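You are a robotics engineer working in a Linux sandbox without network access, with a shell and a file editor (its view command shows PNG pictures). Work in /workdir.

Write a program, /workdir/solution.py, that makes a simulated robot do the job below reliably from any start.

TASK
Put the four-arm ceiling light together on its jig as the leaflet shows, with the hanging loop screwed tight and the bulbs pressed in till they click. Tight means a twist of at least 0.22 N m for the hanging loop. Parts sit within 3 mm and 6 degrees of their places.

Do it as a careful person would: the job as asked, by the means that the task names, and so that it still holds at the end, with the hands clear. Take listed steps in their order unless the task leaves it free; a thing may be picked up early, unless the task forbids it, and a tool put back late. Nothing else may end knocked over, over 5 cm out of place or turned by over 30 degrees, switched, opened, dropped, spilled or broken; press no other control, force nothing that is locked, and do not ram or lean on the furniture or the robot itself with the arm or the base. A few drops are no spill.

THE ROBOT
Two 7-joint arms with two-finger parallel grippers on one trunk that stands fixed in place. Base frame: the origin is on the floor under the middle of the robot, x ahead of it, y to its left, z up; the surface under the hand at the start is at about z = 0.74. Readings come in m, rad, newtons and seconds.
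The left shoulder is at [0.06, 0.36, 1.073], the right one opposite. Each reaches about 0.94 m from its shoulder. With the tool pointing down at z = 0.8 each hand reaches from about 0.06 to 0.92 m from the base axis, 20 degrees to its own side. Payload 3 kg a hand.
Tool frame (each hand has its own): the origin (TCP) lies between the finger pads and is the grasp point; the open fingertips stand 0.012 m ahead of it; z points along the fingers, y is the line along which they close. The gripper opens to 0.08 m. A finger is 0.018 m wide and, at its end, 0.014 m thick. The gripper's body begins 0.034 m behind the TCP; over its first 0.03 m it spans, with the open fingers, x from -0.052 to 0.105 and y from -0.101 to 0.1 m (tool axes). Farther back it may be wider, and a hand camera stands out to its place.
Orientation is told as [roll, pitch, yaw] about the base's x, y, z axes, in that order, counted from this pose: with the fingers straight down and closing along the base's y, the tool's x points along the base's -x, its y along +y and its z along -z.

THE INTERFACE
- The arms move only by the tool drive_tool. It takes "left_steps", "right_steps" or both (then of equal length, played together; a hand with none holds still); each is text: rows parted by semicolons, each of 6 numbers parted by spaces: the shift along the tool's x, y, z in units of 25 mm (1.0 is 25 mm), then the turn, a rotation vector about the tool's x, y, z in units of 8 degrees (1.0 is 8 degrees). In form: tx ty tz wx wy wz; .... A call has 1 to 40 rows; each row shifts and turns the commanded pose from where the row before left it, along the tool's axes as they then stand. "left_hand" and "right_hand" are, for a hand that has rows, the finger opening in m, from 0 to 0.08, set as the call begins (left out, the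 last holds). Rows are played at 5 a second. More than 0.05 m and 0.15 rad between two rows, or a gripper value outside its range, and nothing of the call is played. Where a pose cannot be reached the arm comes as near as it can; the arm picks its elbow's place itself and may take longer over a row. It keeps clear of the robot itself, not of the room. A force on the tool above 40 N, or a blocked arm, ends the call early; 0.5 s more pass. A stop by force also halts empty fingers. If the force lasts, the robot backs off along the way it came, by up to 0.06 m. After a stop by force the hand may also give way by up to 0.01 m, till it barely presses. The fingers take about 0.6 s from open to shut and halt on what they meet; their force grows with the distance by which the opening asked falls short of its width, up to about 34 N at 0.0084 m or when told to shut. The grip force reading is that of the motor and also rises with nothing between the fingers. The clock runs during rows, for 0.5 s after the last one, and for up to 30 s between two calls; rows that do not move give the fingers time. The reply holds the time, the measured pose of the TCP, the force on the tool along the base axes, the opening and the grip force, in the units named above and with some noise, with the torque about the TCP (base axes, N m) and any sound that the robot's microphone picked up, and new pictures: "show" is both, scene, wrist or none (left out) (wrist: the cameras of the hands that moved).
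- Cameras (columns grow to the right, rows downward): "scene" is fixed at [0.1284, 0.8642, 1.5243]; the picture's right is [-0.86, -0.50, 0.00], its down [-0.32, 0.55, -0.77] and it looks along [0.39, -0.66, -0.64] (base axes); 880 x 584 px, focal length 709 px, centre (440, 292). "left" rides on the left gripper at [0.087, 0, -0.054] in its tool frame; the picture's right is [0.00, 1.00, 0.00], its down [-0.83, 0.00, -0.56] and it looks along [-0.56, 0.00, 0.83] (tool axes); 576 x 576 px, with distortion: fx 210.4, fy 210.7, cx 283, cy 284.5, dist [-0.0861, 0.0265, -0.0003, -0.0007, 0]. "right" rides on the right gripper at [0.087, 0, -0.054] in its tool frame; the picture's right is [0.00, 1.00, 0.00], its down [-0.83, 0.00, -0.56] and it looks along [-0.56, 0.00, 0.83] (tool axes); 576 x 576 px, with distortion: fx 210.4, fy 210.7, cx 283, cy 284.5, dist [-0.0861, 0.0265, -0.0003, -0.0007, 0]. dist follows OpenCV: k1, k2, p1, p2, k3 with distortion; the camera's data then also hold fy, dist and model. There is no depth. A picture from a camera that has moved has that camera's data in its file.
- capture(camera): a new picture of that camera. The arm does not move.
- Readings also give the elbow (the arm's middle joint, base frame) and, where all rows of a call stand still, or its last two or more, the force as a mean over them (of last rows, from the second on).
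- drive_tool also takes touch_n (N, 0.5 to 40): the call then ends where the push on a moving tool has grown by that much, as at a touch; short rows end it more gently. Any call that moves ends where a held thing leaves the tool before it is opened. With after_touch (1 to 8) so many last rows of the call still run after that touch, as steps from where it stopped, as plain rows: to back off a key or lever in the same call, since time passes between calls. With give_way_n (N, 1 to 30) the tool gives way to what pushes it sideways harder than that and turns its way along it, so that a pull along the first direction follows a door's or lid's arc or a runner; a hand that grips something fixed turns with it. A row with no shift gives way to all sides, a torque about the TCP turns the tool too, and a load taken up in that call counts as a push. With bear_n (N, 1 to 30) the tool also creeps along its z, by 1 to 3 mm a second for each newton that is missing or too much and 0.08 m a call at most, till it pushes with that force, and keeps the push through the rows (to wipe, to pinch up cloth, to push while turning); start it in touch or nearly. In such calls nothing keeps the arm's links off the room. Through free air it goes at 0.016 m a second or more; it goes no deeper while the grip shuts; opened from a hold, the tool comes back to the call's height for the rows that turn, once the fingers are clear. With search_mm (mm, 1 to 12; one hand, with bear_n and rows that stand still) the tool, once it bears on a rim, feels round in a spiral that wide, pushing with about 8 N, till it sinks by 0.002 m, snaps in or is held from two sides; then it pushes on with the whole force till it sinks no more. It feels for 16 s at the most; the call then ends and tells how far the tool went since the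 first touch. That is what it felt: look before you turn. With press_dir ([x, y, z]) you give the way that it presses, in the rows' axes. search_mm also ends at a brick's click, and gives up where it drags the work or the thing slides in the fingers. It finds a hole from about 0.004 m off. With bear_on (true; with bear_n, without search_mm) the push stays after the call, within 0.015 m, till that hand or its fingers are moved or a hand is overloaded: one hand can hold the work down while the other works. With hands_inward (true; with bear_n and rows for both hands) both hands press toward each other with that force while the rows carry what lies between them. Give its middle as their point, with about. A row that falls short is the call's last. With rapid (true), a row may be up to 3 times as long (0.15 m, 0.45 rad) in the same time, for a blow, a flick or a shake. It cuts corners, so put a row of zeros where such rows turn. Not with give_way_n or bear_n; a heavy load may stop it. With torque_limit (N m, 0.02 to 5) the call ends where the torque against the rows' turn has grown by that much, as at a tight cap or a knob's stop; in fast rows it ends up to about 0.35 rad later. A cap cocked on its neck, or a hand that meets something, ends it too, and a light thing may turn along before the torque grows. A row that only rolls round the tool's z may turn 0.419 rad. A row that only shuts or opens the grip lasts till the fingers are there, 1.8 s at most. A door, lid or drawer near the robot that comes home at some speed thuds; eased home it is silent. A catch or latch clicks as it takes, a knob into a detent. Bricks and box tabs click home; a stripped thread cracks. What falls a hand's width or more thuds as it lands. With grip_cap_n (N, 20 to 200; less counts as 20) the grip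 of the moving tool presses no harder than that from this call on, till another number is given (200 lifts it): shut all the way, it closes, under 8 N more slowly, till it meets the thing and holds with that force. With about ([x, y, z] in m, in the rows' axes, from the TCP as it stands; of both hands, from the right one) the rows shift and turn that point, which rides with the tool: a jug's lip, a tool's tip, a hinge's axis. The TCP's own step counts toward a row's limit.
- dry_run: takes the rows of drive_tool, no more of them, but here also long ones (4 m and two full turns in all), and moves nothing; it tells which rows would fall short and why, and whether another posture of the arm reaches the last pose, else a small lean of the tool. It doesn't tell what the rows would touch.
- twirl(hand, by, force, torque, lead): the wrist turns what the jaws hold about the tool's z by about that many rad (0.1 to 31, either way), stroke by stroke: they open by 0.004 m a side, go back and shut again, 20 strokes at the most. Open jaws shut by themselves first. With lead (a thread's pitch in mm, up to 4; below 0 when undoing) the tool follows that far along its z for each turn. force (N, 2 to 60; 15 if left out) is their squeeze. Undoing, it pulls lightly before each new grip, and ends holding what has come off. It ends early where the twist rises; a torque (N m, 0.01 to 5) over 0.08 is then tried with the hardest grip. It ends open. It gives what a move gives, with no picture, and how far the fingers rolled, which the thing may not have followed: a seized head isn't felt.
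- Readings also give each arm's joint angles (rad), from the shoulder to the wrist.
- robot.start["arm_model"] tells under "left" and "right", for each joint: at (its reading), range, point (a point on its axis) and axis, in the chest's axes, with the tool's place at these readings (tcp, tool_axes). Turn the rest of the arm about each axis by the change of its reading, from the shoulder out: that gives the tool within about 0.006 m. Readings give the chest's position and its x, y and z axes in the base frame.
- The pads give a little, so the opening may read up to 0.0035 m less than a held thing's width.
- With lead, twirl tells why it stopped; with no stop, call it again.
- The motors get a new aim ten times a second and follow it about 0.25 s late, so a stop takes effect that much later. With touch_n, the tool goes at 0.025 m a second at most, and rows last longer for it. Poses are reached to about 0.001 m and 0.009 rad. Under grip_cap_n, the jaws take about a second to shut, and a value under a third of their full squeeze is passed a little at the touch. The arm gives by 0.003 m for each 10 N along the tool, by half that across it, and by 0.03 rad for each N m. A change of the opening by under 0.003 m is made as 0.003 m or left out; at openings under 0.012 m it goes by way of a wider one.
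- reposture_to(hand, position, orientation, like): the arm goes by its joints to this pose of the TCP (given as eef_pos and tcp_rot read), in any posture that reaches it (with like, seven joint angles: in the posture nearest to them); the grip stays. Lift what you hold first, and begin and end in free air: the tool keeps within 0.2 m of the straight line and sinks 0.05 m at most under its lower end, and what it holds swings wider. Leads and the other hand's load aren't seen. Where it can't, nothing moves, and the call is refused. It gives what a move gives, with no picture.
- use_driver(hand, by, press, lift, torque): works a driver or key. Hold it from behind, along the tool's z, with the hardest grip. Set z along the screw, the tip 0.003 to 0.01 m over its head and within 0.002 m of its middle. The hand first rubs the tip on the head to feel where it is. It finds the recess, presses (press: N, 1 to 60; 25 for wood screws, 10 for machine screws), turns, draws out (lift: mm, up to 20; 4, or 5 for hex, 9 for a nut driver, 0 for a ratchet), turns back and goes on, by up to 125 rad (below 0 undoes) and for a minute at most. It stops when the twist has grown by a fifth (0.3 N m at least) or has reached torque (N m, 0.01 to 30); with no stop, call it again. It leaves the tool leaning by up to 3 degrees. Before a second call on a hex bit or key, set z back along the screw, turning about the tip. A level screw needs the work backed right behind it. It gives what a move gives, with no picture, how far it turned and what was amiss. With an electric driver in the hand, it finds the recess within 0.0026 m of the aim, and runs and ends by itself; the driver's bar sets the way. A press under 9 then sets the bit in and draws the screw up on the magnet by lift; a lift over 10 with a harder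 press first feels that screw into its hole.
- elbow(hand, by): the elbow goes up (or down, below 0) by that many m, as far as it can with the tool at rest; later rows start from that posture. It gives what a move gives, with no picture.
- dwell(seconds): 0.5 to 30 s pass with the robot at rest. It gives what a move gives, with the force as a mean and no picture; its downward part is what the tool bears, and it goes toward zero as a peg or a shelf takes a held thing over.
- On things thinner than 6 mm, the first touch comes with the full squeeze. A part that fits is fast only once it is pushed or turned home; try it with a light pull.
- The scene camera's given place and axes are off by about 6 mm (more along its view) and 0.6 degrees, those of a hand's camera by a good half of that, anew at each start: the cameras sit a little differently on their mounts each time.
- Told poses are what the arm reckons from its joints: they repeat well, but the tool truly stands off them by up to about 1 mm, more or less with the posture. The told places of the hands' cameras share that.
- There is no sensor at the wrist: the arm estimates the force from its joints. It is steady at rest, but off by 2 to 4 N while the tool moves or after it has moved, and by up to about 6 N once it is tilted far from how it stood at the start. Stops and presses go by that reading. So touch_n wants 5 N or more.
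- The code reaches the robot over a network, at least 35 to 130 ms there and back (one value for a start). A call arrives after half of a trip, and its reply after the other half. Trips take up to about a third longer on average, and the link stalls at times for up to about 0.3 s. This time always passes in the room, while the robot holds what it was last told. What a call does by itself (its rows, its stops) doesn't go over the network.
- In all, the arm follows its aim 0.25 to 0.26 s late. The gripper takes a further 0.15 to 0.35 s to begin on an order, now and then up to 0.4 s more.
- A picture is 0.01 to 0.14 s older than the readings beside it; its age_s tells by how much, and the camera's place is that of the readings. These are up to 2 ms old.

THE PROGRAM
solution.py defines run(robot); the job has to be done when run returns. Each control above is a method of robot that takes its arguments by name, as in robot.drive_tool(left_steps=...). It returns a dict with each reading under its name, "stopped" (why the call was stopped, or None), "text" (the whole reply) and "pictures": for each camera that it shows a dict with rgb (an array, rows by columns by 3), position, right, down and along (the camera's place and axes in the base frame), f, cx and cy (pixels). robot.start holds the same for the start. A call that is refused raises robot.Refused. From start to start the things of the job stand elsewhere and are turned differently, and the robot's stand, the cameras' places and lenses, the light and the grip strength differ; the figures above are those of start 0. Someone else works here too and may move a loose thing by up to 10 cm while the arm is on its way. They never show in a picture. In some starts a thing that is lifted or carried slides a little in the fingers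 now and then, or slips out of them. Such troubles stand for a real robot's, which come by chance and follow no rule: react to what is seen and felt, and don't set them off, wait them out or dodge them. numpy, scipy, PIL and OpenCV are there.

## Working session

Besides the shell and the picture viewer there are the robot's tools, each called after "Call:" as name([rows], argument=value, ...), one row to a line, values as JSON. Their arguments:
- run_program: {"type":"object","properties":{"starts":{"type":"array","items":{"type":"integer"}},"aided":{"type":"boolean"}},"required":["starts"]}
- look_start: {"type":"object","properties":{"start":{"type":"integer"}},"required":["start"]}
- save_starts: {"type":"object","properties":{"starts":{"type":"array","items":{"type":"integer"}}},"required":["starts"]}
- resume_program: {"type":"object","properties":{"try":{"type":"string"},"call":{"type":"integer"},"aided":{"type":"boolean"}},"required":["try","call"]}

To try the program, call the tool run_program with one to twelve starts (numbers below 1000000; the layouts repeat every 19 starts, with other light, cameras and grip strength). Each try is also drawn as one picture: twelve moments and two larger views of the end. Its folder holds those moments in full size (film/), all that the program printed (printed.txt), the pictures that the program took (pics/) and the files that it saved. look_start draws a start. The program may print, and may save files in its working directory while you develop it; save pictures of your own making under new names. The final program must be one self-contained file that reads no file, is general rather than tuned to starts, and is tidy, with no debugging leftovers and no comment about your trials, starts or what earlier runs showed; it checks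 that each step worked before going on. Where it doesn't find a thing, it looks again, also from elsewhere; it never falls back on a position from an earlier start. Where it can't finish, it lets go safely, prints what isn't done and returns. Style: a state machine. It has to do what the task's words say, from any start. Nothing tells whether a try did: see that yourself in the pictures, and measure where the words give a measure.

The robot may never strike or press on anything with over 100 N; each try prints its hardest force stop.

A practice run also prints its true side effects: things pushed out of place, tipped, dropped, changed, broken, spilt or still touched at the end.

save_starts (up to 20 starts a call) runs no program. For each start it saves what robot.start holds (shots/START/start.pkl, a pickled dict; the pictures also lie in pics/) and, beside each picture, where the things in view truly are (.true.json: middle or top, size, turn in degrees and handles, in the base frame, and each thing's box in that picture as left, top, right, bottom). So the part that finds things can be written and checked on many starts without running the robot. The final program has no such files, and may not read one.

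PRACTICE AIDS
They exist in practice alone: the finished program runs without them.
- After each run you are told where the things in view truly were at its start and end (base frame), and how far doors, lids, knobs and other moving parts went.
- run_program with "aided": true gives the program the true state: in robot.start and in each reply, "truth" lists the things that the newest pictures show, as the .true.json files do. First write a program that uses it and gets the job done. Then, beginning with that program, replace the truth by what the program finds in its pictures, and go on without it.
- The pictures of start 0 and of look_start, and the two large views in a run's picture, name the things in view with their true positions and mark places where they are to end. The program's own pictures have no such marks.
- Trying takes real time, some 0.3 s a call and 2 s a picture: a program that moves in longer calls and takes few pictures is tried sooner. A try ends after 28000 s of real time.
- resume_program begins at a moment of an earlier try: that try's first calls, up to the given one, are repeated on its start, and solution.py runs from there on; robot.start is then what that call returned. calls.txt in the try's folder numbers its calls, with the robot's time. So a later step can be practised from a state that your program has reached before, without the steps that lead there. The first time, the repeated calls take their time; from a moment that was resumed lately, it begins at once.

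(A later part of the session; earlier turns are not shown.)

```bash
cd /workdir && cat src/z_run.py
```

```text
# ------------------------------------------------------- the state machine

class State(enum.Enum):
    SURVEY = "look over the whole bench"
    SEARCH = "look round one spot for what has moved or fallen"
    CHOOSE = "plan the next move"
    APPROACH = "go over a part and measure it"
    GRASP = "take it"
    DRAG = "drag it into the open, if it cannot be taken where it lies"
    HAND_OVER = "pass a dish that lay upside down to the other hand"
    CARRY = "bring it over its goal"
    SET_DOWN = "put it on the bench"
    INSERT = "line it up and lower it onto its seat"
    PRESS = "press a bulb till it clicks"
    RELEASE = "let go and see that it sits"
    PUSH_HOME = "press a bulb that has not clicked yet with a fingertip"
    SCREW = "run the loop down its thread"
    TIGHTEN = "tighten it"
    INSPECT = "look the finished light over"
    FINISH = "clear the hands and report"
    DONE = "done"


# Poses of the left hand (x, y, z, yaw, pitch) from which the bench is looked over, and those of a second look.
SURVEYS = [[(0.45, 0.52, 1.04, 0, 0), (0.58, 0.68, 1.06, 0, 0), (0.70, 0.50, 1.03, -80, 0), (0.70, 0.32, 1.03, -160, 0),
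            (0.66, 0.10, 1.03, 70, 0), (0.76, 0.32, 1.04, 0, -15), (0.50, 0.20, 0.98, 0, -30), (0.48, 0.14, 1.0, 0, 10)],
           [(0.42, 0.62, 1.0, -30, 0), (0.62, 0.56, 1.03, -130, 0), (0.74, 0.42, 1.04, -40, 0), (0.72, 0.16, 1.03, -90, 0),
            (0.56, 0.24, 1.0, -170, 0), (0.62, 0.02, 1.03, 0, 0), (0.50, 0.30, 1.0, 80, 0), (0.40, 0.30, 1.0, 0, 0)]]
BENCH_LOW, BENCH_HIGH = np.array([0.21, -0.82]), np.array([1.0, 0.68])
RING_GRIP = 44.7 * MM   # the height of the tool over the loop's foot while it turns the ring
RING_OPENING = 46 * MM  # the opening at which the fingers pass the ring however it is turned
TIGHT = 0.44        # N m, with room for the error of the reading
PRISED = 9 * MM     # the opening at which the ring has had all the twist that the grip can give


def unseen_terrain():
    """What is kept clear of before the bench has been seen."""
    ahead = np.arange(MAP_LOW[0], MAP_HIGH[0] - CELL / 2, CELL)
    heights = np.interp(ahead, [0.58, 0.64, 0.82, 0.88], [0.16, 0.25, 0.25, 0.28])
    return Terrain(np.repeat(heights[:, None], round((MAP_HIGH[1] - MAP_LOW[1]) / CELL), 1), [])


class Job:
    """Each state is a method that returns the next state."""

    def __init__(self, robot):
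        self.robot = robot
        self.hands = [Hand(robot, side) for side in SIDES]
        self.bench = None
        self.calibrated = set()
        self.move = None        # the move under way
        self.hold = None        # the pose of the held part in the tool frame
        self.spot = None        # where to search
        self.searched = []      # the spots that have been searched since the last move
        self.screwer = None
        self.idle_twist = 0.0
        self.counts = collections.Counter()

    def run(self, state=State.SURVEY):
        while state is not State.DONE:
            self.counts[state] += 1
            try:
                state = getattr(self, state.name.lower())()
            except self.robot.Refused as refusal:
                print(f"Not done: the robot refused a call in the step '{state.value}': {refusal}")
                state = State.DONE if state is State.FINISH else State.FINISH

    # ---- moving

    def terrain(self):
        if self.bench is None:
            return unseen_terrain()
        return self.bench.terrain() if self.hold is None else self.bench.terrain(self.move.thing)

    def follow_route(self, hand, end, opening=None):
        ends = round(hand.width, 3), round(hand.width if opening is None else opening, 3)
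        near = np.vstack([finger_points(width) for width in np.linspace(*ends, math.ceil(np.ptp(ends) / 0.025) + 1)])
        laden = self.hold is not None and hand is self.move.hand
        if laden:
            near = np.vstack([near, apply(self.hold, self.move.thing.shape.points[::2])])
        terrain = self.terrain()
        path = route(hand.chain, hand.aim, end, terrain, near)
        if path is None:
            return False
        if laden:
            path = skirting(hand, path, terrain, near, self.bench.jig.middle)
            arrived = hand.drive(lowered(hand, path, terrain, near), stride=0.022)
        else:
            arrived = hand.drive(path, opening=opening)
        hand.way_back = path[-2::-1] if arrived else []
        return arrived

    def park(self, hand):
        if hand.parked:
            return
        if not self.follow_route(hand, hand.parking):
            hand.drive(hand.way_back or [shifted(hand.aim, Z * 0.05)])
            self.follow_route(hand, hand.parking)
        if hand.parked:
            hand.straighten()

    def travel(self, hand, end, opening=None):
        """Takes a hand to a pose by a safe route, while the other one waits aside."""
        for other in self.hands:
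            if other is not hand or hand.twisted and self.hold is None:
                self.park(other)
        return self.follow_route(hand, end, opening)

    def views_from(self, hand, tools):
        return [hand.look() for tool in tools if self.travel(hand, tool, 0.08)]

    def still_holds(self):
        hand = self.move.hand
        if hand.stopped and "left the tool" in hand.stopped:
            hand.drive([], rest=4)
        return hand.width > 0.8 * MM

    def dropped(self):
        """Sets off the search for a part that has left the fingers."""
        hand, thing = self.move.hand, self.move.thing
        self.spot, self.hold = np.r_[apply(hand.tool @ self.hold, thing.shape.middle)[:2], BENCH], None
        print(f"The {NAMES[thing.shape]} slipped out of the fingers.")
        self.bench.forget(thing)
        hand.rise(0.04)
        return State.SEARCH

    def shoved(self):
        """Sets off the search for a part that the fingers have met but not taken."""
        self.move.hand.failures.append(self.move.tool)
        self.spot = self.move.thing.middle
        self.bench.forget(self.move.thing)
        return State.SEARCH

    def put_back(self):
        """Gives up a move with the part in the fingers: it returns to where it lay."""
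        move = self.move
        move.hand.failures += [move.tool, move.goal @ inverse(self.hold)]
        move.goal, move.seat, move.missed = move.thing.place, None, move.seat
        return State.CARRY

    # ---- looking

    def survey(self):
        seen = {hand: [] for hand in self.hands}
        for poses in SURVEYS:
            for hand in sorted(self.hands, key=lambda hand: hand.parked):
                seen[hand] += self.views_from(hand, [hand.mirrored(*spot) for spot in poses])
                if hand not in self.calibrated and (mount := calibrate(seen[hand])) is not None:
                    hand.mount = mount
                    self.calibrated.add(hand)
            views = sum(seen.values(), [])
            if self.bench is None:
                jigs, _ = find(views, {JIG: 1}, BENCH_LOW, BENCH_HIGH)
                if not jigs:
                    continue
                self.bench = Bench(*jigs)
            self.bench.update(views, BENCH_LOW, BENCH_HIGH)
            self.bench.clutter, self.bench.bare = map_clutter(views, self.bench.things)
            self.spot = self.bench.next_hint(self.searched)
            if len(self.calibrated) == 2 and (self.spot is not None or not self.bench.missing_parts()):
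                break
        if self.bench is None:
            return State.FINISH
        return State.CHOOSE if self.spot is None else State.SEARCH

    def search(self):
        views = []
        for spot, count, reach in ((self.spot, 3, 0.17), (np.r_[self.spot[:2], BENCH], 6, 0.3)):
            hand, tools = viewpoints(self.hands, spot, self.terrain(), count)
            views += self.views_from(hand, [tool for tool in tools if all(np.abs(tool - v.tool).max() > 0.02 for v in views)])
            low, high = np.maximum(self.spot[:2] - reach, BENCH_LOW), np.minimum(self.spot[:2] + reach, BENCH_HIGH)
            self.bench.update(views, low, high)
            if not self.bench.missing_parts():
                return State.CHOOSE
        self.searched.append(self.spot)
        self.spot = self.bench.next_hint(self.searched)
        if self.spot is not None and len(self.searched) % 3:
            return State.SEARCH
        if len(self.searched) < 7 and self.counts[State.SURVEY] < 8:
            return State.SURVEY
        self.bench.trust_hints()
        return State.CHOOSE

    def choose(self):
        seats = self.bench.open_seats()
        if not self.bench.loop_seat.fast and (not seats or ORDER.index(seats[0].shape) > ORDER.index(LOOP)):
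            return State.SCREW if self.counts[State.SCREW] < 7 else State.FINISH
        if any(self.counts[seat] < 3 for seat in self.bench.unclicked()):
            return State.PUSH_HOME
        if not seats:
            return State.INSPECT if self.counts[State.INSPECT] < 2 else State.FINISH
        if self.counts[State.CHOOSE] > 120:
            return State.FINISH
        self.move = self.bench.clearing_move(self.hands) or self.bench.fitting_move(self.hands, self.bench.loose(seats[0].shape))
        if self.move.thing is None:
            self.counts["no move"] += 1
            return State.SURVEY if self.counts["no move"] < 2 else State.FINISH
        self.searched, self.bench.hints = [], []
        return State.APPROACH

    # ---- taking a part

    def approach(self):
        move = self.move
        hand, thing, planned = move.hand, move.thing, move.thing.place
        if not self.travel(hand, move.grip.backed_off(move.tool, HOVER), move.grip.opening):
            hand.failures.append(move.tool)
            self.park(hand)
            return State.CHOOSE
        view = hand.look()
        near = [other for other in self.bench.loose() if other is not thing and apart(other.middle, thing.middle) < 0.1]
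        support = self.bench.support(thing, [view], thing.rest.ways(planned, 3 * MM))
        unsure = not isinstance(move.grip, Drag) if support is None else support < SHOWN     # a drag feels its way
        if unsure or self.bench.recheck([view], near):
            self.spot = thing.middle
            hand.failures += [move.tool] * unsure
            return State.SEARCH
        swung = np.linalg.norm(turn_vector((inverse(planned) @ thing.place)[:3, :3]))
        if apart(thing.middle, apply(planned, thing.shape.middle)) > 5 * MM or swung > 12 * DEG:
            return State.CHOOSE
        move.tool = move.grip.follow(move.tool, planned, thing.place)
        return State.DRAG if isinstance(move.grip, Drag) else State.GRASP

    def drag(self):
        move = self.move
        hand = move.hand
        hand.drive([shifted(move.tool, Z * 0.012)], stride=0.012)
        if hand.lower(shifted(move.tool, -Z * 0.013), touch=5) > MM:
            hand.drive([shifted(hand.aim, -Z * 1.8 * MM)], rest=2)
            hand.drive([shifted(hand.aim, (move.goal - move.thing.place)[:3, 3] * [1, 1, 0])], stride=0.0025, touch_n=15)
        hand.rise(0.05)
        return self.shoved()

    def grasp(self):
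        move = self.move
        hand, grip = move.hand, move.grip
        hand.drive([grip.backed_off(move.tool, HOVER - 0.012)], stride=0.012)
        reached = hand.lower(move.tool) < 3 * MM
        if reached:
            hand.grip(0)
        exact = not (grip.aside or grip.skew or isinstance(grip, Pinch))
        if not reached or hand.width < 1.5 * MM or exact and abs(hand.width - grip.width + MM) > 3 * MM:
            hand.grip(grip.opening)
            hand.drive([grip.backed_off(move.tool, HOVER)], stride=0.012)
            return self.shoved()
        self.hold = inverse(hand.tool) @ move.thing.place
        if exact:
            self.hold[1, 3] -= apply(self.hold, grip.point)[1]
        slide = way_out(hand, move.thing, self.terrain())
        if slide.any():
            hand.drive([shifted(hand.aim, Z * 4 * MM + slide * share) for share in (0, 1)], stride=0.006)
        if self.still_holds():
            hand.rise(0.035 if move.thing.place[2, 3] < BENCH + 0.03 else 0.06, rest=1)
        if not self.still_holds():
            return self.dropped()
        return State.HAND_OVER if move.taker else State.CARRY

    def hand_over(self):
        move = self.move
        giver, taker = move.hand, move.taker
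        waiting = {hand: hand.mirrored(0.5, 0.2, 1.1, 90) for hand in self.hands}
        facing = {hand: hand.mirrored(0.5, 0.1, 1.1, 90, 90) @ pose(rotation=turn(Z * 45 * DEG)) for hand in self.hands}
        met = self.travel(giver, waiting[giver]) and self.follow_route(taker, waiting[taker], 0.08)
        met = met and giver.drive([facing[giver], shifted(facing[giver], -Y * 0.1 * giver.outward)], stride=0.022)
        if met:
            self.hold[1, 3] -= apply(self.hold, DISH.middle)[1]
            self.measure_hold(giver.look())
            dish = giver.tool @ self.hold
            rotation = turn(turn_onto(facing[taker][:3, 2], -dish[:3, 2])) @ facing[taker][:3, :3]
            tool = pose(apply(dish, inverse(HANDED_OVER)[:3, 3]), rotation)
            met = taker.drive([facing[taker], tool @ pose(-Z * 0.04)]) and taker.drive([tool], stride=0.004, rest=1, touch_n=7)
        if met:
            taker.grip(0)
            met = abs(taker.width - 56.4 * MM) < 4 * MM
        if met:
            giver.grip(0.08)
            self.move, self.hold = Move(0, move.thing, taker, STANDING_GRIPS[DISH][0], tool, move.goal), HANDED_OVER.copy()
            move.thing.rest, move.thing.place = UPRIGHT[DISH], move.goal
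        else:
            taker.grip(0.08)
        for hand in (giver, taker) if met else (taker, giver):
            if hand.tool[2, 2] > -0.9:
                hand.drive([hand.aim @ pose(-Z * 0.06), waiting[hand]], stride=0.022)
        if not self.still_holds():
            return self.dropped()
        return State.CARRY if met else self.put_back()

    def carry(self):
        move = self.move
        above = ENTRY[move.thing.shape] + 0.018 if move.seat else 0.03
        end = shifted(move.goal @ inverse(self.hold), Z * above)
        arrived = self.travel(move.hand, end)
        if not arrived and self.still_holds():
            arrived = self.travel(move.hand, end)
        if not self.still_holds():
            return self.dropped()
        if arrived:
            return State.INSERT if move.seat else State.SET_DOWN
        if move.goal is not move.thing.place:
            return self.put_back()
        move.goal = move.hand.tool @ self.hold
        move.goal[2, 3] -= apply(move.goal, move.thing.shape.points)[:, 2].min() - BENCH
        return State.SET_DOWN

    def measure_hold(self, view):
        """Measures how the part sits in the fingers.  Tells whether the view shows it there."""
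        shape, fits = self.move.thing.shape, []
        for off, swing in [(1, 0), (4, 0)] + [(2, swing) for swing in (-20, -10, 10, 20) if shape is ARM]:
            start = pose(rotation=turn(Y * swing * DEG)) @ self.hold
            ways = shifts(X * off * MM, Y * 0.4 * MM, Z * off * MM) + turns(np.zeros(3), Y * off * 2.5 * DEG, X * 0.6 * DEG)
            ways += turns(start[:3, 3], start[:3, 2] * off * 1.5 * DEG) if shape in (ARM, LOOP) else []
            fits.append(measure(shape, start, [view], ways, [(JIG, self.bench.jig.place)], carried=True))
            if fits[-1][1] > plainly_shown(shape):
                break
        hold, support = max(fits, key=lambda fit: fit[1])
        if support > SHOWN:
            self.hold = hold
        return support > SHOWN

    def tool_for(self, goal):
        """The pose of the tool that puts the held part upright at a goal."""
        if self.move.thing.shape is ARM:
            return goal @ inverse(self.hold)
        tool = self.move.hand.tool
        part = tool @ self.hold
        return shifted(turned_about(tool, turn_onto(part[:3, 2], Z), part[:3, 3]), goal[:3, 3] - part[:3, 3])

    # ---- putting it down

    def set_down(self):
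        move = self.move
        hand, thing = move.hand, move.thing
        tool, view = move.goal @ inverse(self.hold), hand.look()
        if stands(move.goal) and not move.grip.aside and self.measure_hold(view):
            tool = self.tool_for(move.goal)
        hand.drive([pose(np.r_[tool[:2, 3], hand.aim[2, 3]], tool[:3, :3])], stride=0.012)
        hand.lower(shifted(tool, -Z * 4 * MM), touch=5)
        if not self.still_holds():
            return self.dropped()
        place = hand.tool @ self.hold
        hand.grip(min(hand.width + 16 * MM, 0.08))
        self.hold = None
        hand.drive([move.grip.backed_off(hand.aim, HOVER)], stride=0.012)
        thing.rest, thing.place = resting(thing.shape, place)
        thing.set_aside += 1
        support = self.bench.support(thing, [hand.look()], thing.rest.ways(thing.place, 5 * MM))
        shown = support is not None and support > SHOWN
        self.spot = move.missed.place[:3, 3] if shown and move.missed else thing.middle
        return State.CHOOSE if shown and not move.missed else State.SEARCH

    def measure_seat(self, seat, views, others):
        """Where the views show a seat to be, by the jig or the part under it; or None."""
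        base = seat.under.part if seat.under else self.bench.jig
        nominal = seat.under.place if seat.under else base.place
        ways = shifts(X * MM, Y * MM, Z * 0.3 * MM) + turns(self.bench.jig.middle, Z * 0.4 * DEG)
        others = others + around([thing for thing in self.bench.things if thing not in (base, seat.part, self.move.thing)],
                                 seat.place[:3, 3])
        place, support = measure(base.shape, nominal, views, ways, others)
        return place @ inverse(nominal) @ seat.place if support > SHOWN else None

    def line_up(self):
        """Brings the held part just over its entry.  Returns the pose of the tool with the part on its seat."""
        move = self.move
        hand, shape, tool = move.hand, move.thing.shape, None
        for above in (7 * MM, 4 * MM, 4 * MM):
            view = hand.look()
            if not self.still_holds() or not self.measure_hold(view):
                return None
            goal = self.measure_seat(move.seat, [view], [(shape, view.tool @ self.hold)])
            move.goal = move.goal if goal is None else pose(goal[:3, 3], (goal if shape is ARM else move.goal)[:3, :3])
            before, tool = tool, self.tool_for(move.goal)
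            swung = angle_between(tool[:3, 2], hand.tool[:3, 2]) > 5 * DEG
            if swung and crowding(tool[None], self.terrain(), seats=move.goal[None, :3, 3])[0] == np.inf:
                return None
            over = shifted(tool, Z * (ENTRY[shape] + above))
            if apart(over[:3, 3], hand.tool[:3, 3]) > 2 * MM or over[2, 3] > hand.tool[2, 3]:
                hand.drive([pose(np.r_[over[:2, 3], max(over[2, 3], hand.aim[2, 3])], over[:3, :3])], stride=0.006)
            hand.lower(over)
            if before is not None and np.linalg.norm((tool - before)[:3, 3]) < 1.5 * MM:
                break
        return tool

    def insert(self):
        move = self.move
        hand, shape = move.hand, move.thing.shape
        hand.heard_click = False
        seated = 5 * MM if shape is BULB else 2.5 * MM      # a bulb stands higher till it clicks
        on_rim = max(ENTRY[shape] - 5 * MM, seated)
        for _ in range(3):
            tool = self.line_up()
            if tool is None:
                break
            gap = self.sink(tool)
            if gap > on_rim and self.still_holds():
                gap = self.sink(tool)
            if gap > on_rim and self.still_holds():
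                tool = self.feel_for_entry(tool)
            if gap > seated and self.still_holds():
                gap = self.sink(tool, touch=10)
            if not self.still_holds():
                return State.RELEASE
            if gap < LET_GO[shape] and (shape is not ARM or self.hangs_level()):
                return State.PRESS if shape is BULB else State.RELEASE
            hand.rise(ENTRY[shape] + 0.012 - gap)
        return self.put_back() if self.still_holds() else self.dropped()

    def hangs_level(self):
        """Whether the held arm is level.  One whose hook has missed the pocket has swung in the fingers."""
        hand = self.move.hand
        self.measure_hold(hand.look())
        return angle_between(Z, (hand.tool @ self.hold)[:3, 2]) < 4 * DEG

    def sink(self, tool, touch=7):
        """Lowers the held part till it touches.  Tells how far the tool then stands above a pose."""
        return self.move.hand.lower(shifted(tool, -Z * 4 * MM), touch) - 4 * MM

    def feel_for_entry(self, tool):
        """Feels round for the entry with a part that stands on its rim.  Returns the corrected pose of the tool."""
        hand = self.move.hand
        hand.drive([], rest=2, bear_n=8, search_mm=4, press_dir=(-Z @ hand.tool[:3, :3]).tolist())
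        hand.aim = hand.tool
        if self.move.thing.shape is ARM and hand.tool[2, 3] < tool[2, 3] + 0.01:
            hand.drive([shifted(tool, Z * 3 * MM)], stride=0.004)   # its pocket leaves the outer end free to swing
            return tool
        return pose(np.r_[hand.tool[:2, 3], tool[2, 3]], tool[:3, :3])

    def push_for_click(self, hand, seat):
        """Pushes down in short steps till a click is heard or the force is all that a bulb can need."""
        for _ in range(10):
            if hand.heard_click or hand.force[2] > 31:
                break
            if not hand.drive([shifted(hand.aim, -Z * 2 * MM)], stride=0.002, rest=2):
                break
        hand.drive([hand.tool], stride=0.004)
        seat.fast = hand.heard_click

    def press(self):
        self.push_for_click(self.move.hand, self.move.seat)
        return State.RELEASE

    def release(self):
        move = self.move
        hand, thing, seat = move.hand, move.thing, move.seat
        place, self.hold = hand.tool @ self.hold, None
        hand.grip(RING_OPENING if thing.shape is LOOP else hand.width + 15 * MM)
        hand.rise(0.045)
        view = hand.look()
        goal = self.measure_seat(seat, [view], [(thing.shape, seat.place)])
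        place = seat.turned_like(move.goal if goal is None else goal, place)
        if self.bench.sits(thing, seat, place, [view], plainly_shown(thing.shape)):
            return State.CHOOSE
        print(f"The {NAMES[thing.shape]} is not seen on its seat.")
        self.spot = thing.middle
        return State.SEARCH

    def push_home(self):
        seat = min(self.bench.unclicked(), key=lambda seat: self.counts[seat])
        self.counts[seat] += 1
        hand, tool = plan_pushing(self.hands, apply(seat.part.place, Z * BULB_TIP), self.bench.terrain(seat.part))
        if not self.travel(hand, shifted(tool, Z * 0.03), 0):
            return State.CHOOSE
        hand.heard_click = False
        if abs(hand.lower(shifted(tool, -Z * 5 * MM)) - 5 * MM) < 4 * MM:
            self.push_for_click(hand, seat)
        hand.rise(0.05)
        return State.CHOOSE

    # ---- the hanging loop

    def measure_loop(self, view):
        """Finds how high the loop stands on its thread, and how its ring is turned."""
        loop = self.bench.loop_seat.part
        others = around([thing for thing in self.bench.things if thing is not loop], loop.middle)
        ways = shifts(X * MM, Y * MM, Z * 3 * MM) + turns(loop.place[:3, 3], Z * 8 * DEG)
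        starts = [loop.place @ pose(rotation=turn(Z * yaw)) for yaw in YAWS[:12]]
        place, support = max((measure(LOOP, start, [view], ways, others) for start in starts), key=lambda fit: fit[1])
        if support > SHOWN:
            loop.place = place

    def screw(self):
        loop = self.bench.loop_seat.part
        ring = np.r_[self.bench.jig.place[:2, 3], loop.place[2, 3] + RING_GRIP]
        lowest = BENCH + HUB_TOP + COLUMN_TOP + RING_GRIP
        hand, last = plan_screwing(self.hands, ring, self.bench.terrain(loop))
        self.screwer = hand

        def over_ring():
            ahead = (heading(loop.place[:3, 0]) - last) % math.pi
            return ahead, pose(np.r_[loop.place[:2, 3], ring[2]], tool_rotation(last + ahead))

        if not self.travel(hand, shifted(over_ring()[1], Z * 0.05), RING_OPENING):
            return State.CHOOSE
        self.measure_loop(hand.look())
        ahead, tool = over_ring()
        hand.spin(wrap(yaw_of(hand.aim) - last - math.pi / 2) + math.pi / 2 - ahead, 0.3)
        hand.drive([shifted(tool, Z * 0.03)], stride=0.012)
        hand.lower(tool)
        for _ in range(22):
            self.idle_twist = hand.torque[2]
            hand.grip(0)
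            if not 2.5 * MM < hand.width < 8 * MM:
                break
            if not self.stroke(hand, ahead):
                return State.TIGHTEN
            hand.grip(RING_OPENING)
            hand.spin(-math.pi, 0.4, rest=1)
            hand.settle()
            tool = shifted(tool, -Z * min(PITCH * ahead / (2 * math.pi), tool[2, 3] - lowest))
            ahead = math.pi
            hand.drive([pose(tool[:3, 3], tool_rotation(last + ahead))], stride=0.004)
        hand.grip(RING_OPENING)
        hand.rise(0.05)
        return State.CHOOSE

    def stroke(self, hand, angle):
        """Turns the loop on by an angle.  Tells whether it still runs freely: a tight ring prises the fingers apart."""
        width = hand.width
        for _ in range(3):
            before = yaw_of(hand.tool)
            ended = hand.spin(angle, 0.2, torque_limit=0.28)
            if ended or hand.width > width + MM:
                return hand.width < width + MM
            angle -= abs(wrap(yaw_of(hand.tool) - before))
        return False

    def tighten(self):
        hand, seat = self.screwer, self.bench.loop_seat
        loop, home = seat.part, seat.place[2, 3] - THREAD
        for _ in range(14):
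            hand.spin(0.05, 0.02, rest=3)
            twist, prised = hand.torque[2], hand.width > PRISED
            if twist - self.idle_twist > TIGHT or prised or hand.stopped:
                break
        loop.place = pose(np.r_[loop.place[:2, 3], home], turn(Z * yaw_of(hand.tool)))
        hand.drive([], rest=4, opening=RING_OPENING)
        twist -= hand.torque[2]
        hand.rise(0.045)
        self.measure_loop(hand.look())
        if twist > (0.24 if prised else 0.32) and loop.place[2, 3] - home < 2.5 * MM:
            seat.offset, seat.fast = shifted(seat.offset, -Z * THREAD), True
        return State.CHOOSE

    # ---- the end

    def inspect(self):
        jig = self.bench.jig
        hand, tools = viewpoints(self.hands, jig.middle, self.terrain(), 5)
        views = self.views_from(hand, tools)
        self.bench.support(jig, views, jig.rest.ways(jig.place, MM))
        for seat in self.bench.seats:
            if not self.bench.sits(seat.part, seat, seat.turned_like(seat.place, seat.part.place), views):
                print(f"A {NAMES[seat.shape]} is not seen in its place.")
                self.spot = seat.part.middle
                self.bench.forget(seat.part)
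        return State.SEARCH if self.bench.open_seats() else State.FINISH

    def finish(self):
        if self.hold is not None:
            hand = self.move.hand
            hand.lower(pose(np.r_[hand.aim[:2, 3], BENCH + 0.012], hand.aim[:3, :3]), touch=5)
            hand.grip(self.move.grip.opening)
            self.hold = None
            hand.rise(HOVER)
        for hand in self.hands:
            self.park(hand)
        for hand in self.hands:
            self.follow_route(hand, hand.mirrored(0.45, 0.25, 1.15))
        if self.bench is None:
            print("Not done: the jig was not found, so nothing was put together.")
            return State.DONE
        undone = [f"{count} x {NAMES[shape]} not fitted"
                  for shape, count in collections.Counter(seat.shape for seat in self.bench.open_seats()).items()]
        undone += ["the hanging loop is not tight"] * (not self.bench.loop_seat.fast)
        undone += ["a bulb was not heard to click"] * len(self.bench.unclicked())
        print("Not done: " + "; ".join(undone) + "." if undone else "The light is put together.")
        return State.DONE


def run(robot):
    cv2.setNumThreads(1)
    Job(robot).run()
```

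```bash
cd /workdir && cat src/a_head.py src/b_solids.py src/c_parts.py
```

```text
"""Puts the four-arm ceiling light together on its jig.

Order of the leaflet: arms, column, hanging loop, dishes, candle tubes, bulbs.

The hand cameras are calibrated on the grain of the bench.  Parts are found by
their colour and then measured by fitting their outlines to the pictures, on
the bench and again in the fingers.  Every grasp and move is checked against
what was seen.  A state machine at the end of this file runs the job.

Lengths are in metres, except in the drawings of the parts (millimetres).
A pose is a 4 x 4 matrix in the base frame.
"""
import collections
import enum
import functools
import itertools
import math

import cv2
import numpy as np
from scipy import ndimage
from scipy.optimize import least_squares
from scipy.spatial import ConvexHull, cKDTree
from scipy.spatial.transform import Rotation

MM = 0.001
DEG = math.pi / 180
BENCH = 0.74
X, Y, Z = np.eye(3)
SIDES = ("left", "right")


# ---------------------------------------------------------------- geometry

def unit(v):
    return v / np.maximum(np.linalg.norm(v, axis=-1, keepdims=True), 1e-12)


def turn(vector):
    """Rotation matrix of a rotation vector."""
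    return cv2.Rodrigues(np.asarray(vector, float))[0]


def turn_vector(rotation):
    return Rotation.from_matrix(rotation).as_rotvec()


def pose(position=(0, 0, 0), rotation=np.eye(3)):
    matrix = np.eye(4)
    matrix[:3, :3] = rotation
    matrix[:3, 3] = position
    return matrix


def inverse(matrix):
    back = matrix[:3, :3].T
    return pose(-back @ matrix[:3, 3], back)


def apply(matrix, points):
    return points @ matrix[:3, :3].T + matrix[:3, 3]


def shifted(matrix, by):
    return pose(matrix[:3, 3] + by, matrix[:3, :3])


def turned_about(matrix, vector, pivot):
    rotation = turn(vector)
    return pose(pivot + rotation @ (matrix[:3, 3] - pivot), rotation @ matrix[:3, :3])


def angle_between(a, b):
    return math.atan2(np.linalg.norm(np.cross(a, b)), np.dot(a, b))


def turn_onto(a, b):
    """The shortest rotation vector that takes direction a to direction b."""
    return unit(np.cross(a, b)) * angle_between(a, b)


def wrap(angle):
    return (angle + math.pi) % (2 * math.pi) - math.pi


def heading(v):
    return math.atan2(v[1], v[0])


def level(angle):
    return np.array([math.cos(angle), math.sin(angle), 0.0])


def tool_rotation(yaw=0.0, pitch=0.0, roll=0.0):
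    return turn(Z * yaw) @ turn(Y * pitch) @ turn(X * roll) @ np.diag([-1.0, 1.0, -1.0])


def yaw_of(tool):
    return heading(tool[:3, 1]) - math.pi / 2


def apart(a, b):
    """The distance between two points, seen from above."""
    return np.linalg.norm(a[:2] - b[:2])


# ------------------------------------------------------------------ solids

class Lathe:
    """A solid turned about z.  Its section is a list of (radius, height),
    counter-clockwise; a third entry marks a corner that shows as a line."""

    CELL = 0.2 * MM

    def __init__(self, colour, *section):
        self.colour = colour
        self.section = np.array([p[:2] for p in section]) * MM
        self.lines = self.section[[len(p) > 2 for p in section]]
        self.corner = np.array([0.0, self.section[:, 1].min() - 10 * MM])
        self.size = np.ceil((self.section.max(0) + 10 * MM - self.corner) / self.CELL).astype(int)
        grid = np.stack(np.meshgrid(*map(np.arange, self.size), indexing="ij"), -1)
        grid = (grid + 0.5) * self.CELL + self.corner
        near = np.full(self.size, np.inf)
        inside = np.zeros(self.size, bool)
        for a, b in self.segments():
            along = np.clip((grid - a) @ (b - a) / np.dot(b - a, b - a), 0, 1)
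            near = np.minimum(near, np.linalg.norm(grid - a - along[..., None] * (b - a), axis=-1))
            if a[1] != b[1]:
                crossing = a[0] + (grid[..., 1] - a[1]) * (b[0] - a[0]) / (b[1] - a[1])
                inside ^= ((a[1] > grid[..., 1]) != (b[1] > grid[..., 1])) & (grid[..., 0] < crossing)
        self.table = np.where(inside, -near, near)

    def segments(self):
        pairs = zip(self.section, np.roll(self.section, -1, 0))
        return [(a, b) for a, b in pairs if a[0] > 0 or b[0] > 0]

    def distance(self, p):
        r = np.hypot(p[..., 0], p[..., 1]) / self.CELL
        z = (p[..., 2] - self.corner[1]) / self.CELL
        i, j = np.minimum(r, self.size[0] - 1), np.clip(z, 0, self.size[1] - 1)
        return self.table[i.astype(int), j.astype(int)] + np.hypot(r - i, z - j) * self.CELL

    def surface(self, step):
        rings = [circle(*p, step)[0] for a, b in self.segments() for p in spaced(a, b, step)]
        return np.vstack(rings)

    def edges(self, eye, step):
        found = [circle(r, z, step) for r, z in self.lines]
        reach, bearing = max(math.hypot(eye[0], eye[1]), 1e-6), heading(eye)
        for a, b in self.segments():
            out, up = unit(np.array([b[1] - a[1], a[0] - b[0]]))
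            cosine = (a[0] - up * (eye[2] - a[1]) / out) / reach if out > 0.2 else 2
            if abs(cosine) < 1:
                for side in (-1, 1):
                    radial = level(bearing + side * math.acos(cosine))
                    found.append(line(a[0] * radial + a[1] * Z, b[0] * radial + b[1] * Z, step))
        return found


class Block:
    """A box between two corners, turned about z by yaw."""

    def __init__(self, colour, low, high, yaw=0.0):
        self.colour = colour
        self.rotation = turn(Z * yaw)
        self.middle = (np.array(low) + high) / 2 * MM
        self.half = (np.array(high) - low) / 2 * MM

    def distance(self, p):
        q = np.abs(p @ self.rotation - self.middle) - self.half
        return np.linalg.norm(np.maximum(q, 0), axis=-1) + np.minimum(q.max(-1), 0)

    def surface(self, step):
        ticks = [np.linspace(-1, 1, math.ceil(2 * h / step) + 1) for h in self.half]
        grid = np.stack(np.meshgrid(*ticks), -1).reshape(-1, 3)
        return (grid[np.abs(grid).max(1) == 1] * self.half + self.middle) @ self.rotation.T

    def edges(self, eye, step):
        found = []
        for axis in range(3):
            for signs in ((1, 1), (1, -1), (-1, 1), (-1, -1)):
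                ends = [np.insert(signs, axis, s) * self.half + self.middle for s in (-1, 1)]
                found.append(line(*(np.array(ends) @ self.rotation.T), step))
        return found


class Ring:
    """A round wire ring that stands in the x-z plane."""

    def __init__(self, colour, height, radius, wire):
        self.colour = colour
        self.middle, self.radius, self.wire = Z * height * MM, radius * MM, wire * MM

    def distance(self, p):
        q = p - self.middle
        return np.hypot(np.hypot(q[..., 0], q[..., 2]) - self.radius, q[..., 1]) - self.wire

    def spokes(self, step):
        return circle(self.radius, 0, step)[0][:, [0, 2, 1]] / self.radius

    def surface(self, step):
        out = self.spokes(step)
        return np.vstack([self.middle + out * (self.radius + self.wire * math.cos(a))
                          + Y * self.wire * math.sin(a) for a in np.arange(6) * math.pi / 3])

    def edges(self, eye, step):
        out = self.spokes(step)
        core = self.middle + out * self.radius
        radial, axial = ((eye - core) * out).sum(1), eye[1]
        spread = np.arccos(np.clip(self.wire / np.hypot(radial, axial), -1, 1))
        found = []
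        for side in (-1, 1):
            angle = (np.arctan2(axial, radial) + side * spread)[:, None]
            normal = out * np.cos(angle) + Y * np.sin(angle)
            points = core + normal * self.wire
            found.append((points, unit(np.cross(normal, eye - points))))
        return found


def spaced(a, b, step):
    count = max(1, round(np.linalg.norm(b - a) / step))
    return a + ((np.arange(count) + 0.5) / count)[:, None] * (b - a)


def line(a, b, step):
    points = spaced(a, b, step)
    return points, np.tile(unit(b - a), (len(points), 1))


def circle(radius, height, step):
    count = max(8, round(2 * math.pi * radius / step))
    a = np.arange(count) * 2 * math.pi / count
    return (np.c_[radius * np.cos(a), radius * np.sin(a), np.full(count, height)],
            np.c_[-np.sin(a), np.cos(a), np.zeros(count)])


class Shape:
    """A union of solids, less the cuts."""

    def __init__(self, *solids, cuts=()):
        self.solids, self.cuts = solids, cuts
        patches = [solid.surface(3 * MM) for solid in solids]
        colours = np.concatenate([[s.colour] * len(p) for s, p in zip(solids, patches)])
        points = np.vstack(patches)
        outer = np.abs(self.distance(points)) < 0.3 * MM
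        self.points, self.colours = points[outer], colours[outer]
        self.middle = (self.points.min(0) + self.points.max(0)) / 2
        self.radius = np.linalg.norm(self.points - self.middle, axis=1).max() + MM

    def distance(self, p):
        near = np.min([solid.distance(p) for solid in self.solids], 0)
        for cut in self.cuts:
            near = np.maximum(near, -cut.distance(p))
        return near

    def hides(self, points, eye, margin=-0.25 * MM):
        """Which of the points this shape hides from the eye (all in its own frame)."""
        ray = unit(eye - points)
        closest = ((self.middle - points) * ray).sum(1)
        miss = np.linalg.norm(points + closest[:, None] * ray - self.middle, axis=1)
        half = np.sqrt(np.maximum((self.radius + margin) ** 2 - miss ** 2, 0))
        gone = np.maximum(closest - half, 0.5 * MM)
        end = np.minimum(closest + half, np.linalg.norm(eye - points, axis=1))
        hidden = np.zeros(len(points), bool)
        going = np.flatnonzero(gone < end)
        while len(going):
            clear = self.distance(points[going] + gone[going, None] * ray[going]) - margin
            hidden[going] = clear < 0
            gone[going] += np.maximum(clear, 1.2 * MM)
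            going = going[(clear >= 0) & (gone[going] < end[going])]
        return hidden

    def outline(self, eye, step):
        """Points and directions of the lines that an eye sees of the shape."""
        found = [e for solid in (*self.solids, *self.cuts) for e in solid.edges(eye, step)]
        points, tangents = (np.vstack(column) for column in zip(*found))
        outer = np.abs(self.distance(points)) < 0.2 * MM
        points, tangents = points[outer], tangents[outer]
        seen = ~self.hides(points, eye)
        return points[seen], tangents[seen]


# --------------------------------------------------- drawings of the parts

LINE = "line"
BRASS, BLACK, PALE, WOOD = range(4)
QUARTERS = [k * math.pi / 2 for k in range(4)]

JIG = Shape(
    Lathe(BRASS, (0, 25), (38, 25), (38, 58.8, LINE), (3.9, 58.8), (3.9, 155.2, LINE), (0, 155.2)),
    Lathe(WOOD, (0, 0), (46, 0), (46, 25, LINE), (0, 25)),
    *[Block(WOOD, (101, -14, -1), (129, 14, 35), a) for a in QUARTERS],
    *[Block(WOOD, (0, -14, -1), (105, 14, 9), a) for a in QUARTERS],
    cuts=[Block(BRASS, (13.9, -5.1, 48), (38, 5.1, 58.8), a) for a in QUARTERS]
    + [Block(BRASS, (14.2, -4.8, 48.3), (40, 4.8, 60), a) for a in QUARTERS])

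RACK = Shape(Block(WOOD, (-45, -45, -1), (45, 45, 15)),
             *[Block(BLACK, (23.5, 23.5, 10), (32.5, 32.5, 15.1), a) for a in QUARTERS])

SLEEVE = Shape(Lathe(WOOD, (19, 0), (28, 0), (28, 144), (25, 150), (20, 150, LINE), (19, 149)),
               Lathe(BLACK, (0, 0), (19.5, 0), (19.5, 149), (0, 149)))

ARM = Shape(
    Block(BRASS, (-100.5, -4.5, 13.2), (0, 4.5, 24.2)),
    Block(BRASS, (-100.5, -4.5, 0), (-88.6, 4.5, 14)),
    Lathe(BRASS, (0, 0), (10.7, 0, LINE), (6, 6), (8.8, 10), (8.8, 23), (12.9, 26), (12.9, 29, LINE), (0, 29)),
    Lathe(BLACK, (0, 28), (8.45, 28), (8.45, 73.8), (7.3, 75), (6.1, 75, LINE), (5.4, 73.5), (5.4, 63), (0, 63)))

COLUMN = Shape(
    Lathe(BRASS, (4.4, 0), (38, 0), (38, 3, LINE), (14, 11), (8.5, 16), (11.5, 20), (15.8, 32), (16.8, 42),
          (12.5, 56), (8.2, 70), (12, 79), (12, 85, LINE), (4.4, 85, LINE)))

LOOP = Shape(
    Lathe(BRASS, (0, 12), (4.3, 12), (4.3, 0, LINE), (10.45, 0, LINE), (10.45, 13, LINE), (6.5, 18.8), (0, 18.8)),
    Ring(BRASS, 31.7, 13.5, 2.6))

DISH = Shape(
    Lathe(PALE, (9.15, 0, LINE), (18, 0), (28.7, 6), (28.7, 14.3, LINE), (26, 14.3, LINE), (25.5, 8), (17, 4),
          (9.15, 4, LINE)))

TUBE = Shape(Lathe(PALE, (9.4, 0, LINE), (11.75, 0, LINE), (11.75, 41.2, LINE), (9.4, 41.2, LINE)))

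BULB = Shape(
    Lathe(PALE, (0, 0), (4.7, 0, LINE), (4.7, 13.5), (0, 13.5)),
    Lathe(PALE, (0, 12.5), (5.4, 12.5), (10.3, 17.5), (12.4, 24), (12.3, 31), (9.7, 43), (5.7, 52), (1.7, 58),
          (0, 58.5)))

SOCKET_RADIUS = 115 * MM    # from the rod to a socket of the finished light
RACK_TOP = 15 * MM
POST_TOP = 35 * MM          # heights on the jig, over the bench
HUB_TOP = 59 * MM
ROD_TIP = 155 * MM
COLUMN_TOP = 85 * MM        # over its own foot
CUP_TOP = 29 * MM           # heights on an arm, over its foot
DISH_FLOOR = 33 * MM
BULB_FOOT = 64.5 * MM
BULB_TIP = 58.5 * MM        # over its own foot
THREAD = 6.5 * MM           # how far over its seat the loop rests before it is screwed down
PITCH = 1 * MM
# How far over its seat each part enters it.
ENTRY = {ARM: 24 * MM, COLUMN: 96 * MM, LOOP: 4.5 * MM, DISH: 46 * MM, TUBE: 42 * MM, BULB: 10.5 * MM}
# How far over its seat it may be let go: a dish or a tube slides the rest of the way.
LET_GO = {ARM: 5 * MM, COLUMN: 5 * MM, LOOP: 2.5 * MM, DISH: 36 * MM, TUBE: 32 * MM, BULB: 5 * MM}


FINGER = np.array([(12, 9, 0, 14.3), (-6, 9, 0, 14.5), (-7, 9, 7, 15), (-22, 10.3, 14, 26), (-35, 10.5, 13, 26.5)]) * MM


def finger_sections(opening):
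    """Corners of the cross-sections of both fingers, tip first, in the tool frame."""
    return np.array([[[(front * half, side * (opening / 2 + y), z)
                       for front, y in ((1, inner), (1, outer), (-1, outer), (-1, inner))]
                      for z, half, inner, outer in FINGER] for side in (-1, 1)])
```

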